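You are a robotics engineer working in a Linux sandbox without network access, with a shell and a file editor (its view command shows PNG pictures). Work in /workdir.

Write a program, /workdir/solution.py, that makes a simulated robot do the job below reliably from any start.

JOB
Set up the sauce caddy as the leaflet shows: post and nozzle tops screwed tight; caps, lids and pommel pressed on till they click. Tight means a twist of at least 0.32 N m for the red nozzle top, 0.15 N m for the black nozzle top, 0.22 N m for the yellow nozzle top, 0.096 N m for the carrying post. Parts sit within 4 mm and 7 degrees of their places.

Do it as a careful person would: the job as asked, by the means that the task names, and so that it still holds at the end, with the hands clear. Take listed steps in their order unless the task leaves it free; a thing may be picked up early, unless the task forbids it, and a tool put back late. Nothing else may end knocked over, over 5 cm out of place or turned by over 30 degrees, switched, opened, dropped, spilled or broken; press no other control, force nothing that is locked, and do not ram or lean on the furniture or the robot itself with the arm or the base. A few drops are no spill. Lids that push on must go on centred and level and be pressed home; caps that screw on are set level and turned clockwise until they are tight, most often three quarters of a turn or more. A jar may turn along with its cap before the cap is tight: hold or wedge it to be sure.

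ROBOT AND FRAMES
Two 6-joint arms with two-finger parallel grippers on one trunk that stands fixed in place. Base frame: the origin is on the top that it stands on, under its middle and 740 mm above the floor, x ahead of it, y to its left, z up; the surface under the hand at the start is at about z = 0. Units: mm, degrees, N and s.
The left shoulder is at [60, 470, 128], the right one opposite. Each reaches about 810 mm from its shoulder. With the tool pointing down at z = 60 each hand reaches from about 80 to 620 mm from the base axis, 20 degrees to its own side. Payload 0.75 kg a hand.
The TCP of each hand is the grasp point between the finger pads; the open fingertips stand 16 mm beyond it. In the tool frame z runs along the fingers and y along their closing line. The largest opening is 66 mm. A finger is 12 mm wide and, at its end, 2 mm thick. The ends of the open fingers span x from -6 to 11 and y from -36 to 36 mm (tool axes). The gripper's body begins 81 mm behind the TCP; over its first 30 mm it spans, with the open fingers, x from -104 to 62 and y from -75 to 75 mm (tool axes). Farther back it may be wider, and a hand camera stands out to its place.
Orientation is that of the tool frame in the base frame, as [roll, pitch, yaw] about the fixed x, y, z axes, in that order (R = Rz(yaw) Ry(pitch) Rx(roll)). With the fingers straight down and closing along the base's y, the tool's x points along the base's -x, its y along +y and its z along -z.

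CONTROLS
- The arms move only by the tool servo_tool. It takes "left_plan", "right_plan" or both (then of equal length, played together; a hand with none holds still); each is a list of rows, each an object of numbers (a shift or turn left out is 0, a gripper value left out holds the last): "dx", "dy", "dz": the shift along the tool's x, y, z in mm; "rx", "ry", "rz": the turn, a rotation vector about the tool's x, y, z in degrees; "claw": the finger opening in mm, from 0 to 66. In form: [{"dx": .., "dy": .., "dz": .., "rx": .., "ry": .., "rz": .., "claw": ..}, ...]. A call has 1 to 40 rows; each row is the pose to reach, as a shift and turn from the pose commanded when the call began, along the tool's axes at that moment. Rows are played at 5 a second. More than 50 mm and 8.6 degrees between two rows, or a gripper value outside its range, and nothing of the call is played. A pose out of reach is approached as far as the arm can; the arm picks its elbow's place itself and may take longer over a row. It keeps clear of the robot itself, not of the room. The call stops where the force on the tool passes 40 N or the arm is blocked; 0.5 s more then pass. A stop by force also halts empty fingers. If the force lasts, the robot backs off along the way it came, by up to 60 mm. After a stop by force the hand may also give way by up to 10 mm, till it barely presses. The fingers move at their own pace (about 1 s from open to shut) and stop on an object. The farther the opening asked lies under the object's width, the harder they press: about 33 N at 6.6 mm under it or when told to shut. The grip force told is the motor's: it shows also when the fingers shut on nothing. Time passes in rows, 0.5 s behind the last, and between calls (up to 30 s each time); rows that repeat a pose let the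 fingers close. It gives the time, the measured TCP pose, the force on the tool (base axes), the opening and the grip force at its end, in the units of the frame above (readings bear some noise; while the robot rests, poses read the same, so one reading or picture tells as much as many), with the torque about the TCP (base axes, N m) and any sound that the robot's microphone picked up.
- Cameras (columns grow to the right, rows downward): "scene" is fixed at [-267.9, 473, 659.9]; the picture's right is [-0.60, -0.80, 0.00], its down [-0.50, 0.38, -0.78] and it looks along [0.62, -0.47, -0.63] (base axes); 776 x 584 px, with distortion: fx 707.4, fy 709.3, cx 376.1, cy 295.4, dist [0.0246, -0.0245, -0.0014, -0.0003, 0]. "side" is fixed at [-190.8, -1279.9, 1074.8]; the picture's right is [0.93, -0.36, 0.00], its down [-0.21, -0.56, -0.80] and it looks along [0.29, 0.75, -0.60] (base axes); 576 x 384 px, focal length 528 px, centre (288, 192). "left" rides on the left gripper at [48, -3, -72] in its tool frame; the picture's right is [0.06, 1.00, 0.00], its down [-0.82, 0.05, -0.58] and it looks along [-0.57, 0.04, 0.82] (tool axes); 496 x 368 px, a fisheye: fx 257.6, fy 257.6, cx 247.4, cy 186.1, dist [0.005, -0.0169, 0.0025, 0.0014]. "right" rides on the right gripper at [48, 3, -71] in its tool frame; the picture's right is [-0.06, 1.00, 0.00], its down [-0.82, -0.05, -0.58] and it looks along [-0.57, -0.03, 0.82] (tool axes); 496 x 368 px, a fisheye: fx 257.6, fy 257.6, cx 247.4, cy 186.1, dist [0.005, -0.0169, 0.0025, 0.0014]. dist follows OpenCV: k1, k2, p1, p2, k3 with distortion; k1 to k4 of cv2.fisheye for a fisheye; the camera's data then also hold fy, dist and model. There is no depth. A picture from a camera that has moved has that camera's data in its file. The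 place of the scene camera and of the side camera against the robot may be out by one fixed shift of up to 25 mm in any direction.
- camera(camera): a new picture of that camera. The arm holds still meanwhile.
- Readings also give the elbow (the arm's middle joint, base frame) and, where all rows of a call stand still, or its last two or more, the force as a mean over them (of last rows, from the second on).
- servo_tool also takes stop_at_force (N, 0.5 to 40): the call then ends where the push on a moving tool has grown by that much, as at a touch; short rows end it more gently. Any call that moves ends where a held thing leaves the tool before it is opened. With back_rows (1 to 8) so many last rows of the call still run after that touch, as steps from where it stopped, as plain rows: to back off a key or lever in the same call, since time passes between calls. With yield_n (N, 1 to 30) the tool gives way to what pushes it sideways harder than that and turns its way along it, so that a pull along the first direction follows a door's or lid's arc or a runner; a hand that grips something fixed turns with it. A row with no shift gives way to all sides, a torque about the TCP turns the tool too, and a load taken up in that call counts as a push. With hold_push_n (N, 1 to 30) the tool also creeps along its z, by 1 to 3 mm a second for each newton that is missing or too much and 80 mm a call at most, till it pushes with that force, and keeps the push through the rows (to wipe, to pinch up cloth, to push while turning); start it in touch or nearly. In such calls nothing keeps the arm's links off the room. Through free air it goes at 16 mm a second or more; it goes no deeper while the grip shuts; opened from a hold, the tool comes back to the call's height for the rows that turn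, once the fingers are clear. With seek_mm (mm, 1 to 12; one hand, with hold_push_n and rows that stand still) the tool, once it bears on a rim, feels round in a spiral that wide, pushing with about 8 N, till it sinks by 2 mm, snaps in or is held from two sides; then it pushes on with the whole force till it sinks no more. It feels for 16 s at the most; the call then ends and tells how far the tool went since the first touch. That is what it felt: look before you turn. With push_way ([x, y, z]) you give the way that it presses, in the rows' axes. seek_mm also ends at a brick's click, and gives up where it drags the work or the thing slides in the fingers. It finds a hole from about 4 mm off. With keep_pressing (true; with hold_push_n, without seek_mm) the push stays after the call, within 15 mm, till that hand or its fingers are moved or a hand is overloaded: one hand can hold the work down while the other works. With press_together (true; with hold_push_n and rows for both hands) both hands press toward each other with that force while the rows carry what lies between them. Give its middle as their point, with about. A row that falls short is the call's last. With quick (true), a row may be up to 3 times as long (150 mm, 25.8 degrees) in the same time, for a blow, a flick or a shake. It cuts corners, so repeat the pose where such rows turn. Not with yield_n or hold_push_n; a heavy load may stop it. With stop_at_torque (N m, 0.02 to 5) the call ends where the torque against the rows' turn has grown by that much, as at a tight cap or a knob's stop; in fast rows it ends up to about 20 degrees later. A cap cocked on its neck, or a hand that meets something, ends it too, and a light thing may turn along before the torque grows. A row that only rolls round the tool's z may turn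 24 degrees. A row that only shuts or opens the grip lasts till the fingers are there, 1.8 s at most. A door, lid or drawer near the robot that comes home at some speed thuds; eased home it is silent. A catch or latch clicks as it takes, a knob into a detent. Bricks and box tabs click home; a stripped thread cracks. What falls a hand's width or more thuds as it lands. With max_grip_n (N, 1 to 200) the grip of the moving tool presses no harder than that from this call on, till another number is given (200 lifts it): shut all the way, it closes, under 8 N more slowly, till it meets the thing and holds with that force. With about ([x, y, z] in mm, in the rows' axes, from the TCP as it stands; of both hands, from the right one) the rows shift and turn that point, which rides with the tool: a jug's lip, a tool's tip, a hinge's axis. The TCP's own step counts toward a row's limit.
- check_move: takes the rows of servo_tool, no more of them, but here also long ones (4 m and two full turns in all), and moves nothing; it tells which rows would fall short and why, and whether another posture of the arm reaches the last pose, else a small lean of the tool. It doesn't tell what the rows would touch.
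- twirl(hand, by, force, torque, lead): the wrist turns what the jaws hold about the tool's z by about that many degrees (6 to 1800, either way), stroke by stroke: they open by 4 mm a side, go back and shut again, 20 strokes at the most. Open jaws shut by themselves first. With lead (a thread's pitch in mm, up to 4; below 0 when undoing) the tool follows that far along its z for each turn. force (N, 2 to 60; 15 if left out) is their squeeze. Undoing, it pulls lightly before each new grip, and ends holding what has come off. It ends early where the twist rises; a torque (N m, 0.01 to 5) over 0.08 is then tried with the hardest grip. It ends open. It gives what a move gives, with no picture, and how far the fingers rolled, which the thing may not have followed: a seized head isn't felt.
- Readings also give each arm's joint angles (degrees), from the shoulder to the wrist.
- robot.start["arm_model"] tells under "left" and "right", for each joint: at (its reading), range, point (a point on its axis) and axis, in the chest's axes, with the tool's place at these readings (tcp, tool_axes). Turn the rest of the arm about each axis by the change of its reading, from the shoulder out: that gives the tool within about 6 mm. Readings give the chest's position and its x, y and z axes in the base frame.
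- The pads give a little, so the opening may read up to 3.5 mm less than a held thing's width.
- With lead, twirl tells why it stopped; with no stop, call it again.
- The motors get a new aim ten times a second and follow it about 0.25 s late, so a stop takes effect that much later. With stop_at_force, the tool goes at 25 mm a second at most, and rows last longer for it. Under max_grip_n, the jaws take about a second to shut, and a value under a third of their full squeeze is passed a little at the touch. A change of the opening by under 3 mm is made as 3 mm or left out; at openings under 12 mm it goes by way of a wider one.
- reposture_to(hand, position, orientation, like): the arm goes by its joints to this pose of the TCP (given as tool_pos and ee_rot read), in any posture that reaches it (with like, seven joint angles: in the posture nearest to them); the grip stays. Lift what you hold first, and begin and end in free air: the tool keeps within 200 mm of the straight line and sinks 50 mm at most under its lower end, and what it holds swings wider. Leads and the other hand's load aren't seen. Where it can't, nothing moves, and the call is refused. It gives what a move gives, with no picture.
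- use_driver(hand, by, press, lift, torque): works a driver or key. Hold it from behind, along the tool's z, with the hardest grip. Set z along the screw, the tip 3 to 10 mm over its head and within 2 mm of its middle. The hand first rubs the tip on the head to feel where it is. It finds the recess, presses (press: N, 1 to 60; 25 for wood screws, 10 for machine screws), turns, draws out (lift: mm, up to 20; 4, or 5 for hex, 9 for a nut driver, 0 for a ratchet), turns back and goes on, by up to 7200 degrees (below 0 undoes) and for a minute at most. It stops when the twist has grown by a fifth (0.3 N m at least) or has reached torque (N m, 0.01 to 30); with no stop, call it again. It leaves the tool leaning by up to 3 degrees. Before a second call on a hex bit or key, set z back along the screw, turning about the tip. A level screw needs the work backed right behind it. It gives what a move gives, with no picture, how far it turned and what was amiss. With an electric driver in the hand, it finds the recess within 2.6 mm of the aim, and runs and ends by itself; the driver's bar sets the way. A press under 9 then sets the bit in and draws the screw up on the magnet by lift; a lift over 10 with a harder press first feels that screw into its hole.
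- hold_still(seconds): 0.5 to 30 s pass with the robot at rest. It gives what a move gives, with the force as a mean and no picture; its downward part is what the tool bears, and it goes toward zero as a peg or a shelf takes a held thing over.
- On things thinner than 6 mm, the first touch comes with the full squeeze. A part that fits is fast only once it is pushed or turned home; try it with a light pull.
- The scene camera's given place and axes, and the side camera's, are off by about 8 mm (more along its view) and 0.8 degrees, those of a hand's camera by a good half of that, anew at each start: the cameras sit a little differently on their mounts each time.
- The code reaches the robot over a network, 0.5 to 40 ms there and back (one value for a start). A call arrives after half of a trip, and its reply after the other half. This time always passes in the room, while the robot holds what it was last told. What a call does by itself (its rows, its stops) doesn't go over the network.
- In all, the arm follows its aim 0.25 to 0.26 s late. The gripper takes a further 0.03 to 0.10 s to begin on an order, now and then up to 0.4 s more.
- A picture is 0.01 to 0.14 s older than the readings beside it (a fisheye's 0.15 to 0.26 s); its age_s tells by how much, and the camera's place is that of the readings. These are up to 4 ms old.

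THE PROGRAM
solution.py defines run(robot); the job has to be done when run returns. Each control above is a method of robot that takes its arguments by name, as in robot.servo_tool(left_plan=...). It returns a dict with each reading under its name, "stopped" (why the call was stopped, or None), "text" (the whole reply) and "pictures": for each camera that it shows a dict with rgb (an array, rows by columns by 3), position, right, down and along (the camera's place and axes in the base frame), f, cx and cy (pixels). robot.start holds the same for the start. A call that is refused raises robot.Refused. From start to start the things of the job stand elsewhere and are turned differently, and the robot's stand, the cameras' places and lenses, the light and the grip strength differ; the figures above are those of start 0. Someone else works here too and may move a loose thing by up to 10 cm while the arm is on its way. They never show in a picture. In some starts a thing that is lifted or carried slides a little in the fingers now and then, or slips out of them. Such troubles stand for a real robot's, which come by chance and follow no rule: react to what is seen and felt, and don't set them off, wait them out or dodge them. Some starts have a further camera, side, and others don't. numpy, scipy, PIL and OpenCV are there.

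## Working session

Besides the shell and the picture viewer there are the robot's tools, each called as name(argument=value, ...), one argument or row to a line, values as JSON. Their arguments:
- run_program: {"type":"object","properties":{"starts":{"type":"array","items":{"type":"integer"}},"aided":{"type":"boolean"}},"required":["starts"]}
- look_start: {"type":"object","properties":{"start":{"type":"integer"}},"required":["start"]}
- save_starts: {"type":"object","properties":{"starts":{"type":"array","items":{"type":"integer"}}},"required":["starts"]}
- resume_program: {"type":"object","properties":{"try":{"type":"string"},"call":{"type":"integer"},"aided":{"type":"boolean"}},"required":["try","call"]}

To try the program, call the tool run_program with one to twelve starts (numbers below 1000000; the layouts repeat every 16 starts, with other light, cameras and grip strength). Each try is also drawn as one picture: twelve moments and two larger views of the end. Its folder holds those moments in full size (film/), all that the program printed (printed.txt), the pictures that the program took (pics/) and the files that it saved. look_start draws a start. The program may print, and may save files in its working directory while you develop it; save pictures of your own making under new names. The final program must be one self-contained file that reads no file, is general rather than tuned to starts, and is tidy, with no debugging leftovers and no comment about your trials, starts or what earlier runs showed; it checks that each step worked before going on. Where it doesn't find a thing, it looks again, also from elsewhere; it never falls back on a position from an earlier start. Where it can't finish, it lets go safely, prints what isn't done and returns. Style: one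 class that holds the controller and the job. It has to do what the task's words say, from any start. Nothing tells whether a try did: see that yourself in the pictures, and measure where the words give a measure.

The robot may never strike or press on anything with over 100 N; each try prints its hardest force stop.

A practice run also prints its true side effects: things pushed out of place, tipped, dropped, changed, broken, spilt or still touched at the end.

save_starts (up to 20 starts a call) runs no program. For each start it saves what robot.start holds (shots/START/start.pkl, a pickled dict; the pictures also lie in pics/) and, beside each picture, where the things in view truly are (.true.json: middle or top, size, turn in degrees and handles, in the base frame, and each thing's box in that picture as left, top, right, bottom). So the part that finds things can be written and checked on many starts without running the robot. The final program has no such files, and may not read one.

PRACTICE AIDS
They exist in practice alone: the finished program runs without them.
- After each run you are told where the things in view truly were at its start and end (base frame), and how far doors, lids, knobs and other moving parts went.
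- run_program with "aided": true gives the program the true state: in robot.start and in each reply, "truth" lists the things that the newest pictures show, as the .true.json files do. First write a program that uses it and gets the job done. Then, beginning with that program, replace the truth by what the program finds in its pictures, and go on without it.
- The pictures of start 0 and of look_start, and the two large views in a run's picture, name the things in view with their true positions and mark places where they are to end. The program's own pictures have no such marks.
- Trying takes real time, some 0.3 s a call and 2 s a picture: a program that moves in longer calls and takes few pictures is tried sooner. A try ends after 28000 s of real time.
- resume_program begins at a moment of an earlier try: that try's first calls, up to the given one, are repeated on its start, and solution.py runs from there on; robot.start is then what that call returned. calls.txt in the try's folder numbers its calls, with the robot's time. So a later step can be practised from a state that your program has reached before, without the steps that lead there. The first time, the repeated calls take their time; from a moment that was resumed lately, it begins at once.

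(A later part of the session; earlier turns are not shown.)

```bash
cd /workdir; cat src/a_geo.py src/d_move.py
```

```text
"""Sets up the sauce caddy: post, bottles, nozzle tops, tip caps, pots, lids, spoons, pommel.

Lengths are in mm and angles in degrees. Places are given in the caddy's frame: its origin lies
on the table under the stud, and its axes are those of the base.
"""
import contextlib
import itertools
from types import SimpleNamespace

import cv2
import numpy as np
from scipy.sparse.csgraph import dijkstra
from scipy.spatial.transform import Rotation

SIDE = {'left': 1, 'right': -1}
OTHER = {'left': 'right', 'right': 'left'}
EX, EY, EZ = np.eye(3)
DOWN = np.diag([-1.0, 1.0, -1.0])
JOINT_LOW = np.array([-120, -95, 17, -150, 12, -170])
JOINT_HIGH = np.array([120, 66, 165, 150, 121, 170])
OPEN = 66.0


# ---------------------------------------------------------------- poses and arms

def unit(v):
    return v / (np.linalg.norm(v, axis=-1, keepdims=True) + 1e-12)


def turn(vector):
    """Rotation matrices of rotation vectors."""
    v = np.radians(np.asarray(vector, float))
    angle = np.linalg.norm(v, axis=-1)[..., None, None] / np.pi
    skew = np.cross(np.eye(3), v[..., None, :])
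    return np.eye(3) + np.sinc(angle) * skew + np.sinc(angle / 2) ** 2 / 2 * skew @ skew


def about(axis, angle):
    return turn(np.asarray(angle, float)[..., None] * axis)


def turn_vector(rotation):
    return Rotation.from_matrix(rotation).as_rotvec(degrees=True)


def swing(a, b):
    """The least rotation that takes direction a to direction b."""
    normal = np.cross(a, b)
    size = np.linalg.norm(normal)
    return about(normal / size if size > 1e-9 else EX, np.degrees(np.arctan2(size, a @ b)))


def pose(place=(0, 0, 0), rotation=np.eye(3)):
    shape = np.broadcast_shapes(np.shape(place)[:-1], np.shape(rotation)[:-2])
    out = np.zeros(shape + (4, 4))
    out[..., :3, :3], out[..., :3, 3], out[..., 3, 3] = rotation, place, 1
    return out


def inverse(frame):
    back = np.swapaxes(frame[..., :3, :3], -1, -2)
    return pose(-(back @ frame[..., :3, 3:])[..., 0], back)


def carry(frame, points):
    return points @ np.swapaxes(frame[..., :3, :3], -1, -2) + frame[..., None, :3, 3]


def nudged(frame, twist):
    """The frame shifted, and turned about its own origin, along the outer axes."""
    return pose(frame[..., :3, 3] + twist[..., :3], turn(twist[..., 3:]) @ frame[..., :3, :3])


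def twist_between(a, b):
    rotation = b[..., :3, :3] @ np.swapaxes(a[..., :3, :3], -1, -2)
    angles = turn_vector(rotation.reshape(-1, 3, 3)).reshape(rotation.shape[:-1])
    return np.concatenate([b[..., :3, 3] - a[..., :3, 3], angles], -1)


def raised(frame, height):
    return pose(np.asarray(height, float)[..., None] * EZ) @ frame


def facing(yaw, lean=0.0):
    """A tool that points down, leans by lean toward yaw, and whose camera looks toward yaw."""
    return about(EZ, yaw) @ about(EY, -np.asarray(lean, float)) @ DOWN


def level_grid(radius, step):
    count = int(radius / step)
    return step * np.mgrid[-count:count + 1, -count:count + 1, 0:1].reshape(3, -1).T


def level_distance(a, b):
    return np.linalg.norm((a - b)[..., :2], axis=-1)


def shoulder(hand):
    return np.array([60.0, 470.0 * SIDE[hand], 128.0])


def arm_points(hand, q):
    """Elbow, wrist and tool axes at the joint angles q."""
    s = -SIDE[hand]
    upper = about(EZ, s * q[..., 0]) @ about(EY, q[..., 1])
    fore = upper @ about(EY, q[..., 2])
    elbow = shoulder(hand) + upper @ [59.55, 0, 300]
    tool = fore @ about(EZ, s * q[..., 3]) @ about(EY, q[..., 4]) @ about(EZ, s * q[..., 5])
    return elbow, elbow + 300 * fore[..., 2], tool


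def forward(hand, q):
    _, wrist, tool = arm_points(hand, q)
    return pose(wrist + 200 * tool[..., 2], tool)


def backward(hand, frame):
    """Joint angles for tool poses, elbow up; NaN where the arm is too short."""
    s, upper, kink = -SIDE[hand], np.hypot(59.55, 300), np.degrees(np.arctan2(59.55, 300))
    x, y, z = np.moveaxis(frame[..., :3, 3] - 200 * frame[..., :3, 2] - shoulder(hand), -1, 0)
    cosine = (x * x + y * y + z * z - upper ** 2 - 300 ** 2) / (600 * upper)
    bend = np.arccos(np.clip(cosine, -1, 1))
    waist = np.degrees(np.arctan2(y, x))
    lift = np.degrees(np.arctan2(np.hypot(x, y), z)
                      - np.arctan2(300 * np.sin(bend), upper + 300 * np.cos(bend)))
    bend = np.degrees(bend)
    w = np.swapaxes(about(EZ, waist) @ about(EY, lift + bend), -1, -2) @ frame[..., :3, :3]
    wrist = np.degrees([s * np.arctan2(w[..., 1, 2], w[..., 0, 2]),
                        np.arccos(np.clip(w[..., 2, 2], -1, 1)),
                        s * np.arctan2(w[..., 2, 1], -w[..., 2, 0])])
    q = np.stack([s * waist, lift - kink, bend + kink, *wrist], -1)
    return np.where((cosine > 1)[..., None], np.nan, q)


def joint_room(q):
    """How far the tightest joint is from its limit; negative for a pose out of reach."""
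    return np.nan_to_num(np.minimum(q - JOINT_LOW, JOINT_HIGH - q).min(-1), nan=-99.0)
from c_sense import *


def box_points(low, high, step=14.0):
    """Points on the faces of a box."""
    axes = [np.linspace(a, b, int(np.ceil((b - a) / step)) + 1) for a, b in zip(low, high)]
    points = np.array(np.meshgrid(*axes)).reshape(3, -1).T
    return points[((points == low) | (points == high)).any(1)]


PAD = np.array([0.5, 0, 10.5])
GRIP_WIDTH = {'post': 18, 'bottle': 48, 'nozzle': 40, 'cap': 14, 'pot': 49, 'lid': 57, 'spoon': 8,
              'pommel': 38}
# The +y finger with the jaws shut, in sections: z, x from and to, y from and to.
FINGER = [(16, -2, 6, 0, 2), (11, -4, 9, 0.5, 4.5), (5, -6, 11, 1, 7), (-3, -9, 12, 2, 10.5),
          (-12, -12, 14, 3, 14.5), (-22, -16, 16, 4, 19), (-33, -20, 19, 5, 23),
          (-44, -24, 22, 6, 27), (-55, -28, 30, 7, 30), (-67, -30, 30, 7, 31), (-81, -30, 30, 7, 31)]
FINGER_POINTS = np.array([(x, y, z) for z, x0, x1, y0, y1 in FINGER[:-1]
                          for x in np.linspace(x0, x1, 3 + (z < -20)) for y in (y0, y1)])
HAND_BOXES = np.array([[(-28, -75, -110), (30, 75, -81)], [(38, -16, -92), (62, 16, -62)],
                       [(-104, -23, -135), (-58, 23, -85)], [(-58, -20, -140), (-28, 20, -110)],
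                       [(-34, -38, -170), (36, 38, -110)]])
HAND_POINTS = np.vstack([box_points(*box, step) for box, step in zip(HAND_BOXES, (14, 14, 16, 20, 20))])
# The foot of the left arm as the robot keeps clear of it: x, y, radius, top.
ARM_FOOT = np.array([(60, 470, 114, 88), (60, 470, 82, 175), (-10, 470, 106, 120), (-80, 470, 106, 100)])
STIFFNESS = np.array([0.75, 5.0, 4.4, 0.18, 0.65, 0.18])  # N m a degree


def rod_distance(points, a, b):
    share = np.clip((points - a) @ (b - a) / ((b - a) @ (b - a)), 0, 1)
    return np.linalg.norm(points - a - share[..., None] * (b - a), axis=-1)


def eased(count):
    share = np.arange(1, count + 1) / count
    return 0.55 * share + 0.45 * share ** 2 * (3 - 2 * share)


def joint_play(q):
    """By how much the joints sag under their aim, and by how much friction holds them back."""
    upper = np.radians(q[1])
    out = (59.55 * np.cos(upper) + 300 * np.sin(upper) + 300 * np.sin(upper + np.radians(q[2]))) / 100
    return (np.array([0, 0.05 - 0.23 * out, -0.45, 0, 0, 0]),
            np.array([0.12, 0.1 + 0.13 * out, 0.36, 0.14, 0.18, 0.12]))


class Trouble(Exception):
    """A step went wrong in a way that a new attempt may mend."""


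class Move(Sense):
    # ------------------------------------------------------------ clearance

    def hand_points(self, gap):
        finger = FINGER_POINTS + gap / 2 * EY
        return np.vstack([finger, finger * [1, -1, 1], HAND_POINTS])

    def solids(self, hand, ignore):
        """The things that stand about, as cylinders: the middles of both ends, and the radius."""
        origin = self.arms[hand].model[14:]
        posts = np.vstack([FEET, ARM_FOOT * [1, SIDE[hand], 1, 1]]) - [*origin[:2], 0, 0]
        rows = [(x, y, 0, x, y, top, r) for x, y, r, top in np.vstack([posts, self.fixtures()])]
        for part in self.standing_about(*ignore):
            axis, foot = part.frame[:3, 2], part.frame[:3, 3]
            rows += [(*foot + piece[0][1] * axis, *foot + piece[-1][1] * axis, max(piece)[0])
                     for piece in PROFILES[part.kind]]
        return np.split(np.float32(rows), [3, 6], axis=1)

    def clearance(self, hand, q, gap, load=None, ignore=()):
        """Least distance between the arm, at each row of joint readings, and all else.

        load is a part and its pose in the tool frame; it counts as a piece of the arm.
        """
        arm = self.arms[hand]
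        origin = arm.model[14:]
        elbow, wrist, axes = arm_points(hand, q + joint_errors(arm.model, q))
        local = self.hand_points(gap)
        if load is not None:
            local = np.vstack([local, carry(load[1], skin(load[0].kind, 14, 4))])
            ignore = (*ignore, load[0])
        points = carry(pose(wrist + 200 * axes[..., 2] - origin, axes), local)
        fore = wrist[:, None] + (elbow - wrist)[:, None] * np.linspace(0, 1, 9)[:, None] - origin
        points = np.concatenate([points, fore], 1)
        radii = np.float32(np.append(np.zeros(len(local)), [42, 42, 36, 33, 33, 36, 40, 45, 50]))
        x, y, z = np.ascontiguousarray(np.moveaxis(points, -1, 0), np.float32)
        shelf = np.maximum(np.maximum(148 - x, y + 90), abs(z - 425) - 12)
        leaflet = np.maximum(np.maximum(178 + 0.445 * z - 0.89 * x, abs(y) - LEAFLET_EDGE), z - 285)
        outside = np.maximum(np.maximum(TRAY[0, 0] - x, x - TRAY[-1, 0]),
                             np.maximum(TRAY[0, 1] - y, y - TRAY[-1, 1]))
        rim = 1.8 + np.hypot(np.maximum(abs(outside + 2.5) - 2.5, 0), np.maximum(z - 11, 0))
        floor = z - floor_at(points) + np.append(10 * (local[:, 2] > -20), np.zeros(9))
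        least = (np.min([shelf, leaflet, rim, floor, 390 - x], axis=0) - radii).min(1)

        a, b, radius = self.solids(hand, ignore)
        low, high = (np.stack([f(c, axis=1) for c in (x, y, z)], -1)[:, None] for f in (np.min, np.max))
        row, k = np.nonzero(((high > np.minimum(a, b) - radius - 45)
                             & (low < np.maximum(a, b) + radius + 45)).all(-1))
        apart = [c[row] - a[k, i, None] for i, c in enumerate((x, y, z))]
        along = sum(c * unit(b - a)[k, i, None] for i, c in enumerate(apart))
        side = np.sqrt(abs(sum(c * c for c in apart) - along ** 2)) - radius[k]
        end = np.maximum(-along, along - np.linalg.norm(b - a, axis=1)[k, None])
        away = np.where(np.minimum(side, end) > 0, np.sqrt(side ** 2 + end ** 2), np.maximum(side, end))
        np.minimum.at(least, row, (away - radii).min(1))

        other = OTHER[hand]
        elbow, wrist, axes = arm_points(other, self.joints_for(other, self.rest_pose(other)))
        few = np.r_[0:len(local):4, -9:0]
        for a, b, radius in ((*POLE, 27), (elbow, wrist, 45), (wrist, wrist + 200 * axes[:, 2], 45),
                             (wrist + 85 * axes[:, 2], wrist + 90 * axes[:, 2], 110)):
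            away = rod_distance(points[:, few] + origin, a, b) - radius - radii[few]
            least = np.minimum(least, away.min(1))
        return least

    def load(self, hand):
        part = self.arms[hand].held
        return None if part is None else (part, part.in_hand)

    def stretch(self, hand, a, b, step=8.0):
        """Joint readings from a to b, so dense that nothing on the hand skips more than step."""
        size = abs(b - a) @ np.radians([500, 500, 400, 150, 250, 110]) * 0.7
        return np.linspace(a, b, int(size / step) + 2)

    def route(self, hand, start, goal, gap, margin, patience, random_nodes=0):
        """Corners of a clear path through joint space, or None."""
        load = self.load(hand)
        ends = self.clearance(hand, np.array([start, goal]), gap, load)
        ends_at = forward(hand, np.array([start, goal]))

        def clear(a, b):
            q = self.stretch(hand, a, b)
            apart = np.linalg.norm(forward(hand, q)[:, None, :3, 3] - ends_at[:, :3, 3], axis=-1)
            wanted = np.minimum(margin, (ends - 1.5 + 0.15 * apart).min(1))
            return all((self.clearance(hand, q[k], gap, load) >= wanted[k]).all()
                       for k in (slice(None, None, 6), slice(None)))

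        def drawn_back(q):
            frame = forward(hand, q)
            inward = unit((shoulder(hand) - frame[:3, 3]) * [1, 1, 0])
            shifts = [up * EZ + back * inward for up in (25, 55, 90, 140, 200)
                      for back in (0, 25, 60, 110, 170)]
            shifts += [-far * frame[:3, 2] for far in (40, 90)]
            shifts += [far * frame[:3, 0] * [1, 1, 0] for far in (-70, -30, 30, 70)]
            trials = np.vstack([backward(hand, pose(np.array(shifts)) @ frame),
                                self.dice.normal(q, [6, 8, 8, 12, 12, 25], (random_nodes, 6))])
            trials = trials[joint_room(trials) > 0]
            return trials[self.clearance(hand, trials, gap, load) > margin] if len(trials) else trials

        if clear(start, goal):
            return [goal]
        home = self.joints_for(hand, self.rest_pose(hand))
        nodes = np.vstack([start, goal, drawn_back(start), drawn_back(goal), home,
                           np.append(home[:5], start[5]), np.append(home[:5], goal[5])])
        costs = (abs(nodes[:, None] - nodes) * [1.5, 1.5, 1, 1, 1, 1]).max(-1) + 12
        checked = {(0, 1): False}
        costs[0, 1] = np.inf
        for _ in range(patience):
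            total, before = dijkstra(np.where(np.isinf(costs), 0, costs), indices=0,
                                     return_predecessors=True)
            if np.isinf(total[1]):
                break
            chain = [1]
            while chain[0] != 0:
                chain.insert(0, before[chain[0]])
            for edge in zip(chain, chain[1:]):
                if edge not in checked:
                    checked[edge] = clear(*nodes[list(edge)])
                if not checked[edge]:
                    costs[edge] = np.inf
                    costs[[node for node in edge if node > 1]] += 4
                    break
            else:
                return list(nodes[chain[1:]])
        return None

    def rest_pose(self, hand):
        return pose(np.array([235, 300 * SIDE[hand], 290]) - self.arms[hand].model[14:], DOWN)

    # ------------------------------------------------------------ moving

    def call(self, tool, **arguments):
        try:
            self.now = getattr(self.robot, tool)(**arguments)
        except self.robot.Refused as refusal:
            raise Trouble(f'a move was refused: {refusal}') from None
        self.clicked |= any(word in str(self.now.get('heard')) for word in ('click', 'snap'))
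        return self.now

    def anchor(self, hand):
        """Makes the robot's commanded pose known again, in free air."""
        self.arms[hand].aim, self.arms[hand].adrift = self.reading(hand), False
        with contextlib.suppress(Trouble):
            self.call('reposture_to', hand=hand,
                      position=[float(v) for v in self.now[hand + '_tool_pos']],
                      orientation=[float(v) for v in self.now[hand + '_ee_rot']])

    def send(self, hand, aims, claw=None, **options):
        """Plays commanded poses; tells whether all of them were played."""
        arm, poses = self.arms[hand], [self.arms[hand].aim]
        for aim in aims:
            twist = twist_between(poses[-1], aim)
            count = int(max(np.linalg.norm(twist[:3]) / 48, np.linalg.norm(twist[3:]) / 8.0)) + 1
            poses += list(nudged(poses[-1], np.arange(1, count + 1)[:, None] / count * twist))
        poses = np.array(poses[1:])
        while len(poses):
            rows = twist_between(np.eye(4), inverse(arm.aim) @ poses[:40])
            jumps = np.linalg.norm(np.diff(rows[:, 3:], axis=0), axis=1)
            rows = rows[:1 + np.append(jumps > 8.55, True).argmax()]
            plan = [dict(zip(('dx', 'dy', 'dz', 'rx', 'ry', 'rz'), map(float, row))) for row in rows]
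            if claw is not None:
                plan[0]['claw'] = float(np.clip(claw, 0, OPEN))
            reply = self.call('servo_tool', **{hand + '_plan': plan}, **options)
            arm.aim, poses = poses[len(rows) - 1], poses[len(rows):]
            short = reply['stopped'] or 'out of reach' in reply['text']
            if short:
                arm.aim, arm.adrift = self.reading(hand), True
            self.check_gap(hand)
            if short:
                return False
        return True

    def check_gap(self, hand):
        arm, part = self.arms[hand], self.arms[hand].held
        if part is not None and self.gap(hand) < GRIP_WIDTH[part.kind] / 2:
            arm.held, part.frame, part.in_hand = None, self.tool(hand) @ part.in_hand, None
            raise Trouble(f'the {part.name} has slipped out')

    def follow(self, hand, path, rest=0, free=True, strain=0.0, **options):
        """Leads the joints through these readings, with an aim ahead to beat their friction.

        In free air it learns from where they end how far off their aim is just now.
        """
        arm, aims = self.arms[hand], []
        start = held = self.joints(hand)
        way, run = arm.way * [0, 0.8, 0.8, 0, 0, 0], np.zeros(6)
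        for q in path:
            step = np.where(abs(q - held) > 0.02, q - held, 0)
            run = np.where(step * run < 0, 0, run) + step
            way, held = np.where(run, np.sign(run), way), held + step
            sag, friction = joint_play(q)
            way = np.where(abs(strain) > 0.3 * friction, np.sign(strain), way)
            aims.append(forward(hand, q + sag + arm.drift + way * friction + strain))
        played, arm.way = self.send(hand, aims + aims[-1:] * rest, **options), np.sign(way)
        if played and free:
            lead, moved = backward(hand, arm.aim) - self.joints(hand) - sag, self.joints(hand) - start
            arm.drift = np.where((moved * way > 0.05) | (abs(run) > 0.8),
                                 lead - np.sign(way) * friction,
                                 np.clip(arm.drift, lead - friction, lead + friction))
        return played

    def travel(self, hand, goal, claw=None, rest=1):
        """Takes the tool to a pose by a path that is clear of everything."""
        arm, other = self.arms[hand], self.arms[OTHER[hand]]
        if not other.parked:
            self.park(OTHER[hand])
        arm.parked = False
        if arm.adrift:
            self.anchor(hand)
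        arm.drift = 0.6 * arm.drift
        here, there = self.joints(hand), self.joints_for(hand, goal)
        gap = max(self.gap(hand), claw or 0)
        routes = (self.route(hand, here, there, gap, *care)
                  for care in ((14, 40), (8, 80), (3, 200), (2, 400, 60)))
        corners = joint_room(there) > -1 and next(filter(None, routes), None)
        if not corners:
            raise Trouble('no clear way for the arm')
        path = []
        for a, b in zip([here] + corners, corners):
            whole = forward(hand, np.linspace(a, b, 9))
            steps = 8 * twist_between(whole[:-1], whole[1:])
            count = max(np.linalg.norm(steps[:, :3], axis=1).max() / 34,
                        np.linalg.norm(steps[:, 3:], axis=1).max() / 6.2, abs(b - a).max() / 9)
            path += list(a + (b - a) * eased(int(count) + 1)[:, None])
        if not self.follow(hand, path, claw=claw, rest=rest):
            raise Trouble('the arm was stopped on its way')

    def park(self, hand):
        self.travel(hand, self.rest_pose(hand), rest=0)
        self.arms[hand].parked = True

    def slide(self, hand, goal, step=12.0, **options):
        """Takes the tool toward a pose in a straight line, as far as the arm reaches."""
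        here = self.tool(hand)
        twist = twist_between(here, goal)
        count = int(max(np.linalg.norm(twist[:3]) / step, np.linalg.norm(twist[3:]) / 5)) + 1
        path = self.joints_for(hand, nudged(here, eased(count)[:, None] * twist))
        path = path[:np.append(joint_room(path) > -4, False).argmin()]
        return len(path) > 0 and self.follow(hand, path, **options)

    def miss(self, hand, goal, point=10 * EZ):
        """How far a point that rides with the tool is from where the goal would have it."""
        return carry(self.tool(hand), point[None])[0] - carry(goal, point[None])[0]

    def settle(self, hand, goal, point=10 * EZ, within=(0.5, 0.5, 0.8), tries=8):
        """Corrects the tool till that point is where the goal has it."""
        for _ in range(tries):
            if (abs(self.miss(hand, goal, point)) < within).all():
                break
            self.slide(hand, goal)
        return self.miss(hand, goal, point)

    def claw(self, hand, opening, rows=2, **options):
        self.send(hand, [self.arms[hand].aim] * rows, claw=opening, **options)
        return self.gap(hand)

    def roll(self, hand, by, step=20.0, rest=0, **options):
        """Turns the last joint alone, clockwise as seen along the tool; tells if it got there."""
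        arm = self.arms[hand]
        count = int(np.ceil(abs(by) / step))
        rows = [{'rz': float(by * min(k + 1, count) / count)} for k in range(count + rest)]
        stopped = self.call('servo_tool', **{hand + '_plan': rows}, **options)['stopped']
        arm.aim = self.reading(hand) if stopped else arm.aim @ pose(rotation=about(EZ, by))
        return not stopped

    def rolled(self, hand):
        """The last joint's angle, clockwise as seen along the tool."""
        return -SIDE[hand] * self.joints(hand)[5]

    def bear(self, hand, goal, force, point=PAD, **options):
        """Strains the joints so that the tool, if it is held at the goal, exerts this force."""
        q, model, spot = self.joints_for(hand, goal), self.arms[hand].model, pose(point)
        here = self.modelled(hand, q, model) @ spot
        levers = twist_between(here, self.modelled(hand, q + 0.01 * np.eye(6), model) @ spot) / 0.01
        strain = np.degrees(levers[:, :3] @ force) / 1000 / STIFFNESS
        return self.follow(hand, [q], free=False, strain=strain, **options)

    def twist(self, hand):
        """The torque with which the wrist turns clockwise."""
        return -float(self.reading(hand)[:3, 2] @ self.now[hand + '_moment'])
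```

```bash
cd /workdir; cat src/e_job.py
```

```text
from d_move import *

GRIP_HEIGHT = {'post': 108, 'bottle': 76, 'nozzle': 8, 'cap': 10.5, 'pot': 34, 'lid': 7.5,
               'spoon': 54, 'pommel': 22.5}
LYING_GRIP = {'post': 85, 'bottle': 60, 'nozzle': 8, 'cap': 9.5, 'pot': 24, 'lid': 6, 'spoon': 50,
              'pommel': 22.5}
YAWS = np.arange(0, 360, 15.0)
LEANS = [(lean, lean) for lean in (0, 12, -12, 24, -24, 36, -36, 48, -48)]
TIPPING = [(43, -37), (-37, 43)]
# Where each camera looks to find the loose things: x, y and the way it faces.
SURVEY = {'left': [(60, 400, 70), (130, 230, 0), (40, 130, -80), (-30, 320, -170), (-170, 260, -170)],
          'right': [(80, -280, 0), (40, -110, 80), (-30, -300, 170), (-190, -260, 170)]}
NO_WAY = SimpleNamespace(cost=np.inf)


def cost(way):
    return way.cost


def opening_for(kind):
    return min(OPEN, GRIP_WIDTH[kind] + 22.0)


def approach_to(part):
    """From where, in the tool's frame, the open fingers close in on a part."""
    if part.kind == 'post' and part.frame[2, 2] > 0.7:
        return pose(34 * EX)
    return pose(-(50 if part.kind == 'bottle' else 38) * EZ)


def heading(vector):
    return np.degrees(np.arctan2(vector[1], vector[0]))


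class Handle(Move):
    # ------------------------------------------------------------ looking round

    def rate(self, hand, tools, gap, load=None, ignore=()):
        """A cost for each tool pose: high near limits and things, infinite where it won't do."""
        q = self.joints_for(hand, tools)
        room = joint_room(q)
        costs = np.full(len(q), np.inf)
        if (room > 0).any():
            space = self.clearance(hand, q[room > 0], gap, load, ignore)
            costs[room > 0] = np.where(space > 2, 40 * np.maximum(0, 1 - space / 12) ** 2, np.inf)
        stretched = np.nan_to_num(np.maximum(0, 55 - q[:, 2]) / 10) ** 2
        return costs + 12 * np.maximum(0, 1 - room / 12) + stretched

    def effort(self, hand, tools):
        moves = np.nan_to_num(abs(self.joints_for(hand, tools) - self.joints(hand)).max(-1))
        return moves / 40 + self.arms[hand].parked

    def viewpoint(self, target, distance, hands=tuple(SIDE), yaw=None, slant=8, extra=0.0):
        """A hand and a pose from which its camera looks at the target, so far from the vertical."""
        yaws, leans = (a.ravel() for a in np.meshgrid(YAWS, (0, -12, 12, 24, 36)))
        axes, off = facing(yaws, leans), np.clip(slant - leans, 12, 45)
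        best = NO_WAY
        for hand in hands:
            seen_at = self.arms[hand].mount[:3, 3] + distance * about(EY, -off)[..., 2]
            tools = pose(target - (axes @ seen_at[..., None])[..., 0], axes)
            costs = self.rate(hand, tools, OPEN, self.load(hand))
            costs += abs(leans + off - slant) / 6 + abs(leans) / 30 + self.effort(hand, tools) / 3
            costs += extra + self.whim * self.dice.random(len(costs))
            if yaw is not None:
                costs += abs((yaws - yaw + 180) % 360 - 180) / 8
            best = min(best, SimpleNamespace(cost=costs.min(), hand=hand, tool=tools[costs.argmin()]),
                       key=cost)
        return best

    def look_from(self, way):
        if np.isinf(way.cost):
            raise Trouble('there is no place to look from')
        self.travel(way.hand, way.tool, claw=OPEN)
        return self.look(way.hand)

    def overview(self, hand):
        """Pictures of all the table on a hand's side."""
        stray = 10 * self.whim * self.dice.uniform(-1, 1, (len(SURVEY[hand]), 3)) * [1, 1, 0]
        return [self.look_from(self.viewpoint([x, y, 0] + shift, 385 - 6 * self.whim, [hand], yaw))
                for (x, y, yaw), shift in zip(SURVEY[hand], stray)]

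    def table_spots(self, hand):
        spots = np.mgrid[-380:290:4.0, -560:620:4.0, 0:1].reshape(3, -1).T
        return spots[(spots[:, 1] * SIDE[hand] > -60)
                     & (spots[:, 0] + self.arms[hand].model[14] > -110)]

    def survey(self):
        """Calibrates both arms on the tray and finds the loose parts."""
        views = {}
        for hand in SIDE:
            self.anchor(hand)
            self.slide(hand, pose([min(0, 225 - self.reading(hand)[0, 3]), 0, 0]) @ self.tool(hand), 35)
        for hand, side in SIDE.items():
            start = np.array([230, 200 * side, 330]) - self.arms[hand].model[14:]
            self.travel(hand, pose(start, DOWN), claw=OPEN)
            views[hand] = [self.look(hand)] + self.overview(hand)
            self.park(hand)
            for view in views[hand]:
                self.place_view(view)
        for part in self.parts.values():
            if part.frame is None:
                hand = 'left' if part.colour in SAUCES else 'right'
                score, frame = self.search(part, views[hand], self.table_spots(hand))
                part.frame = frame if score > 0.4 else None

    def find(self, part):
        """Looks for a part round where it was last seen, and then all over the table."""
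        last, part.frame, part.sure = part.frame, None, False
        if last is not None:
            centre, views, yaw = middle(part, last) * [1, 1, 0], [], None
            for enough in (0.7, 0.5):
                views.append(self.look_from(self.viewpoint(centre, 330, yaw=yaw, slant=20)))
                score, frame = self.search(part, views, centre + level_grid(170, 4.0), True)
                if score > enough:
                    part.frame = frame
                    return
                yaw = heading(views[0].tool[:3, 0])
        for hand in sorted(SIDE, key=lambda h: (h == 'left') != (part.colour in SAUCES)):
            score, frame = self.search(part, self.overview(hand), self.table_spots(hand), True)
            if score > 0.45:
                part.frame = frame
                return
        raise Trouble(f'the {part.name} is nowhere to be seen')

    def best_fit(self, part, view, frames, spread, axes=np.eye(3), pivot=None):
        """Fits the part's outline from each of these poses; gives the best score and its pose."""
        usable, found = self.usable(view, part), []
        if part.colour == 'black':
            view = shaded(view, bodies(part, frames[0]), usable)
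        for k, frame in enumerate(frames):
            frame, score = fit_part(part, frame, [view], [usable], spread, axes, (8, 6, 4, 3, 3), pivot)
            if part.colour != 'grey':
                score = (score + agreement(part, frame, [view], [usable])) / 2
            found.append((score - 0.03 * (k > 0), frame))
        return max(found, key=first)

    def refit(self, part, view, radius=12.0):
        """Corrects where a loose part is from a near view; tells whether it points as it did."""
        axis = part.frame[:3, 2]
        if part.colour == 'grey':
            score, frame = self.best_fit(part, view, [part.frame], [0.7, 0.7, 0.3, 0.3, 0.3, 0.1])
        else:
            axes = [axis] if abs(axis[2]) > 0.7 else about(EZ, np.arange(-30, 31, 15)) @ axis
            if part.kind == 'cap' and radius > 8:
                axes = [EZ, *about(EZ, YAWS[:12])[..., 0]]
            score, frame = self.search_near(part, [view], [self.usable(view, part)], part.frame,
                                            axes, radius)
            if score < 0.45:
                part.missed_at.append(middle(part))
                raise Trouble(f'the {part.name} is not where it was')
        if part.kind == 'cap':
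            outward, squareness, light = near_end(frame, view)
            clear = score > 0.55 and squareness > 0.55 and not 0.68 < light < 0.82
            part.sure = clear or part.sure and abs(axis @ frame[:3, 2]) > 0.75
            if frame[:3, 2] @ (outward * (light - 0.75) if clear else axis) < 0:
                frame = frame @ pose(HEIGHT['cap'] * EZ, DOWN)
        part.frame = pose(frame[:3, 3], swing(axis, frame[:3, 2]) @ part.frame[:3, :3])
        part.score = score
        return axis @ frame[:3, 2] > 0.9

    def inspect(self, cap):
        """Looks at the ends of a tip cap, to learn which of them is open."""
        for tried in range(3):
            axis = cap.frame[:3, 2]
            if cap.sure:
                return
            if abs(axis[2]) > 0.7:
                yaws, slant = [None if tried == 0 else 120 * tried], 22
            else:
                yaws, slant = [heading(axis), heading(-axis)], 52
            ways = [min((self.viewpoint(middle(cap), distance, yaw=yaw, slant=slant, extra=distance / 12)
                         for distance in (135, 170, 215)), key=cost) for yaw in yaws]
            ways = sorted((way for way in ways if way.cost < 45), key=cost)
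            if ways:
                self.refit(cap, self.look_from(ways[tried % len(ways)]), 15)

    def check_hold(self, hand, view):
        """Measures how the held part lies in the fingers."""
        part = self.arms[hand].held
        pads, grip = view.tool @ pose(PAD), pose(-PAD) @ part.in_hand

        def fitted(frames, turning):
            return self.best_fit(part, view, frames, [0.6, 0.3, 0.6, 0.6 * turning, turning, 0.1],
                                 pads[:3, :3], inverse(grip)[:3, 3])

        def rough(tilts):
            x, z, tilt = (a.ravel() for a in np.meshgrid(np.arange(-6, 6.1), np.arange(-4, 12), tilts))
            trials = pads @ pose(np.stack([x, 0 * x, z], -1), about(EY, tilt)) @ grip
            return best_trial(part, trials, [view], [self.usable(view, part)], 0.008 * abs(tilt))[1]

        if part.colour == 'grey':
            score, frame = fitted([pads @ pose(down * EZ, about(EY, tilt)) @ grip
                                   for down in (0, 4, 8) for tilt in (0, -2, 2, -5, 5)], 0.5)
        else:
            guesses = [pads @ pose(shift) @ grip for shift in (0 * EZ, -4 * EX, 4 * EX, 4 * EZ - 2 * EX)]
            score, frame = fitted([*guesses, *raised(guesses[0], [-4, -8]), rough([0])], 0.04)
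            tilted = fitted([rough([-12, -8, -4, 4, 8, 12])], 0.5)
            if tilted[0] > max(score + 0.12, 0.6):
                score, frame = tilted
        if score > 0.45:
            part.in_hand = inverse(view.tool) @ frame
        return score

    # ------------------------------------------------------------ taking and setting down

    def plan(self, part, place, leans, judge=None):
        """The cheapest way to take a part and set it down on a place.

        leans are those of the tool, in pairs for taking and setting down. judge gives a cost
        to each way that the part's axis may then point.
        """
        best, axis = NO_WAY, part.frame[:3, 2]
        approach = approach_to(part)
        below = self.parts.get(part.carrier) if place[2] > PLATE_TOP else None
        families = [YAWS] if abs(axis[2]) > 0.7 else [[heading(axis) + k] for k in (0, 180)]
        if part.kind == 'cap' and len(families) > 1 and leans is not TIPPING:
            families += [[heading(axis) + k] for k in (90, 270)]
        height = GRIP_HEIGHT[part.kind] if axis[2] > 0.7 else LYING_GRIP[part.kind]

        def room(hand, tools, width, gap, rise, ignore):
            costs = np.zeros(len(tools))
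            for poses, opening in ((tools, gap), (tools @ approach, gap), (tools, width),
                                   (raised(tools, rise), width)):
                fine = np.isfinite(costs)
                costs[fine] = np.maximum(costs[fine], self.rate(hand, poses[fine], opening, ignore=ignore))
            return costs

        for snug, (lean, lean_there), hand, yaws in itertools.product((0, 1), leans, SIDE, families):
            stray = self.dice.uniform(-6, 6) * (self.whim > 0 and snug)
            takes = pose(part.frame[:3, 3] + height * axis, facing(yaws, lean + stray))
            takes = takes @ pose(-PAD - 2 * snug * EZ)
            grips, axes = inverse(part.frame) @ takes, facing(YAWS, lean_there + stray)
            turned = axes @ grips[0, :3, :3].T
            by_its_ends = abs(grips[0, 2, 1]) > 0.7
            width = (HEIGHT if by_its_ends else GRIP_WIDTH)[part.kind]
            gap = min(width + 9, OPEN) if snug else opening_for(part.kind)
            liked = np.full(len(YAWS), abs(lean - 3) / 5 + 8 * by_its_ends + 12 * snug)
            liked += self.whim * self.dice.random() + (0 if judge is None else judge(turned[:, :, 2]))
            if liked.min() >= best.cost:
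                continue
            lowest = (np.vstack(BODIES[part.kind]) @ turned[0, 2]).min()
            feet = place - lowest * EZ - HEIGHT[part.kind] / 2 * turned[:, :, 2] * [1, 1, 0]
            puts = pose(feet, turned) @ grips[0]
            take = room(hand, takes, width, gap, 28, [part]) + self.effort(hand, takes)
            if take.min() + liked.min() >= best.cost:
                continue
            take += self.whim * self.dice.random(len(take))
            put = room(hand, puts, width, opening_for(part.kind), 40, [part, below])
            rolls = [np.nan_to_num(self.joints_for(hand, tools)[:, 5]) for tools in (takes, puts)]
            costs = (take[:, None] + put + liked
                     + abs(rolls[0][:, None] - rolls[1]) / 60)
            if part.kind == 'spoon' and axis[2] > 0.7:
                costs = np.where(np.eye(len(YAWS)), costs, np.inf)
            i, j = np.unravel_index(costs.argmin(), costs.shape)
            if costs[i, j] < best.cost:
                best = SimpleNamespace(cost=costs[i, j], hand=hand, grip=grips[i], gap=gap,
                                       goal=puts[j] @ inverse(grips[i]))
        return best

    def towers(self):
        """The places of the tall parts on the caddy."""
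        return carry(self.plate, np.array([part.place for part in self.parts.values()
                                           if part.kind in ('post', 'bottle')]))

    def free_spots(self, part, middle_y, count=4):
        """Level places near that y of the base with room for the part and a hand."""
        origin = self.arms['left'].model[14:]
        spots = np.mgrid[100:420:15.0, -330:331:15.0, 0:1].reshape(3, -1).T - origin * [1, 1, 0]
        size = max(RADIUS[part.kind], 0 if part.frame[2, 2] > 0.7 else HEIGHT[part.kind] / 2)
        floors = floor_at(spots[:, None] + (size + 14) * CIRCLE)
        spots[:, 2] = floors[:, 0]
        things = [(*fixture[:2], fixture[2] + fixture[3] / 2) for fixture in self.fixtures()]
        things += [(x - origin[0], y - origin[1], r + top / 2) for x, y, r, top in FEET]
        things += [(*middle(other)[:2], RADIUS[other.kind] + middle(other)[2])
                   for other in self.standing_about(part)]
        things = np.array(things + [(x, y, 100) for x, y, _ in self.towers()])
        room = (np.linalg.norm(spots[:, None, :2] - things[:, :2], axis=-1) - things[:, 2]).min(1) - size
        merit = np.minimum(room, 70) - 0.3 * np.hypot(*(spots + origin - [170, middle_y, 0])[:, :2].T)
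        merit[(np.ptp(floors, axis=1) > 0) | (room < 12)] = -np.inf
        best = []
        while len(best) < count and merit.max() > -np.inf:
            best.append(spots[merit.argmax()])
            merit[np.linalg.norm(spots - best[-1], axis=1) < 50] = -np.inf
        return best

    def hand_over(self, part, place, leans):
        """The cheapest way to set an upright part down where it can better be taken from."""
        best, frame = NO_WAY, part.frame
        for spot in self.free_spots(part, 0):
            way = self.plan(part, spot, LEANS)
            if way.cost < best.cost:
                part.frame = way.goal
                way.cost += self.plan(part, place, leans).cost
                part.frame = frame
                best = min(best, way, key=cost)
        return best

    def righting(self, part):
        """The next move that brings a part that lies, or stands on its head, nearer to upright."""
        side = np.sign(middle(part)[1] + self.arms['left'].model[15])
        spots = self.free_spots(part, 0, 3) + self.free_spots(part, 150 * side, 2)

        def upward(axes):
            return np.where(axes[:, 2] > 0.9, 0, np.inf)

        def easy_to_tip(spot):
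            grips = [pose(spot + RADIUS[part.kind] * EZ, facing(YAWS + 180 * (lean > 0), lean)) @ pose(-PAD)
                     for lean, _ in TIPPING]
            costs = np.array([self.rate(hand, tools, opening_for(part.kind), ignore=[part])
                              + 4 * (k > 0) for hand in SIDE for k, tools in enumerate(grips)])
            costs = np.max([np.roll(costs, k, 1) for k in (-1, 0, 1)], axis=0).min(0)
            return lambda axes: np.where(abs(axes[:, 2]) < 0.4,
                                         costs[np.round(heading(axes.T) / 15).astype(int)], np.inf)

        lies = abs(part.frame[2, 2]) < 0.7
        ways = [self.plan(part, spot, TIPPING, judge=upward) for spot in spots if lies]
        if min(ways + [NO_WAY], key=cost).cost > 16:
            for spot in spots:
                ways.append(self.plan(part, spot, LEANS if lies else TIPPING, judge=easy_to_tip(spot)))
                if np.isfinite(ways[-1].cost):
                    ways[-1].cost += 14
        return min(ways + [NO_WAY], key=cost)

    def grip(self, hand, part):
        """Shuts the fingers on a part, which draws it into their middle."""
        centre = pose(HEIGHT[part.kind] / 2 * EZ)
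        gap = self.claw(hand, 0, max_grip_n=200)
        grip = pose(-PAD) @ inverse(self.tool(hand)) @ part.frame
        by_its_ends = abs(grip[1, 2]) > 0.7
        if not -4.5 < gap - (HEIGHT if by_its_ends else GRIP_WIDTH)[part.kind] < 2.5:
            raise Trouble(f'the fingers missed the {part.name}')
        square = unit(grip[:3, 2] * ([0, 1, 0] if by_its_ends else [1, 0, 1]))
        grip = pose(rotation=swing(grip[:3, 2], square)) @ grip @ centre
        grip[1, 3] = 0
        self.arms[hand].held, part.in_hand = part, pose(PAD) @ grip @ inverse(centre)

    def take(self, part, way):
        """Picks a part up; tells False, and leaves it, if it has turned meanwhile."""
        hand, grip, approach = way.hand, way.grip, approach_to(part)
        self.travel(hand, part.frame @ grip @ approach, claw=way.gap)
        if not self.refit(part, self.look(hand)):
            return False
        self.settle(hand, part.frame @ grip @ approach, within=(3, 3, 8), tries=2)
        self.slide(hand, part.frame @ grip)
        self.settle(hand, part.frame @ grip, within=(1.5, 1.5, 2), tries=2)
        if not self.refit(part, self.look(hand), 6):
            self.slide(hand, self.tool(hand) @ approach)
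            return False
        self.settle(hand, part.frame @ grip, within=(0.9, 0.9, 1.5), tries=3)
        self.grip(hand, part)
        self.slide(hand, raised(self.tool(hand), 30), 8)
        return True

    def let_go(self, hand, frame):
        """Opens the fingers on the held part, which is then thought to be at frame."""
        arm, part = self.arms[hand], self.arms[hand].held
        self.bear(hand, self.tool(hand), 0 * EZ, claw=opening_for(part.kind), rest=3)
        arm.held, part.in_hand, part.frame = None, None, frame

    def release(self, hand, frame):
        """Lets go and draws back."""
        part = self.arms[hand].held
        self.let_go(hand, frame)
        self.slide(hand, self.tool(hand) @ approach_to(part), rest=1)

    def set_down(self, hand, tool):
        """Sets the held part on the floor under a pose of the tool."""
        part = self.arms[hand].held
        self.travel(hand, raised(tool, 22))
        self.check_hold(hand, self.look(hand))
        corners = np.vstack(bodies(part, tool @ part.in_hand))
        self.slide(hand, raised(tool, floor_at(corners.mean(0)) - corners[:, 2].min() - 1), 8, free=False)
        frame = self.tool(hand) @ part.in_hand
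        axis = np.sign(frame[2, 2]) * EZ if abs(frame[2, 2]) > 0.7 else unit(frame[:3, 2] * [1, 1, 0])
        self.release(hand, resting(part.kind, middle(part, frame), axis))
        self.refit(part, self.look(hand))

    def shift(self, part, way):
        if self.take(part, way):
            self.set_down(way.hand, way.goal @ way.grip)

    def fetch(self, part, place, leans):
        """Takes a part so that it can be set on its place; gives the hand and the part's goal."""
        for _ in range(9):
            if part.kind == 'cap':
                self.inspect(part)
            if part.frame[2, 2] > 0.7:
                way = self.plan(part, place, leans)
                detour = way if way.cost < 12 else self.hand_over(part, place, leans)
                if way.cost < detour.cost + 4:
                    if self.take(part, way):
                        return way.hand, way.goal
                    continue
            else:
                detour = self.righting(part)
            if np.isinf(detour.cost):
                break
            self.shift(part, detour)
        raise Trouble(f'there is no way to take the {part.name}')

    def prepare(self, part):
        """Stands a low part upright, away from where post and bottles will bar the way to it."""
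        for _ in range(4):
            if part.kind == 'cap':
                self.inspect(part)
            cramped = level_distance(self.towers(), middle(part)).min() < 105
            if part.frame[2, 2] < 0.7:
                ways = [self.righting(part)]
            else:
                ways = [self.plan(part, spot, LEANS) for spot in self.free_spots(part, 60) if cramped]
            way = min(ways + [NO_WAY], key=cost)
            if way.cost > (90 if cramped else 35):
                return
            self.shift(part, way)
```

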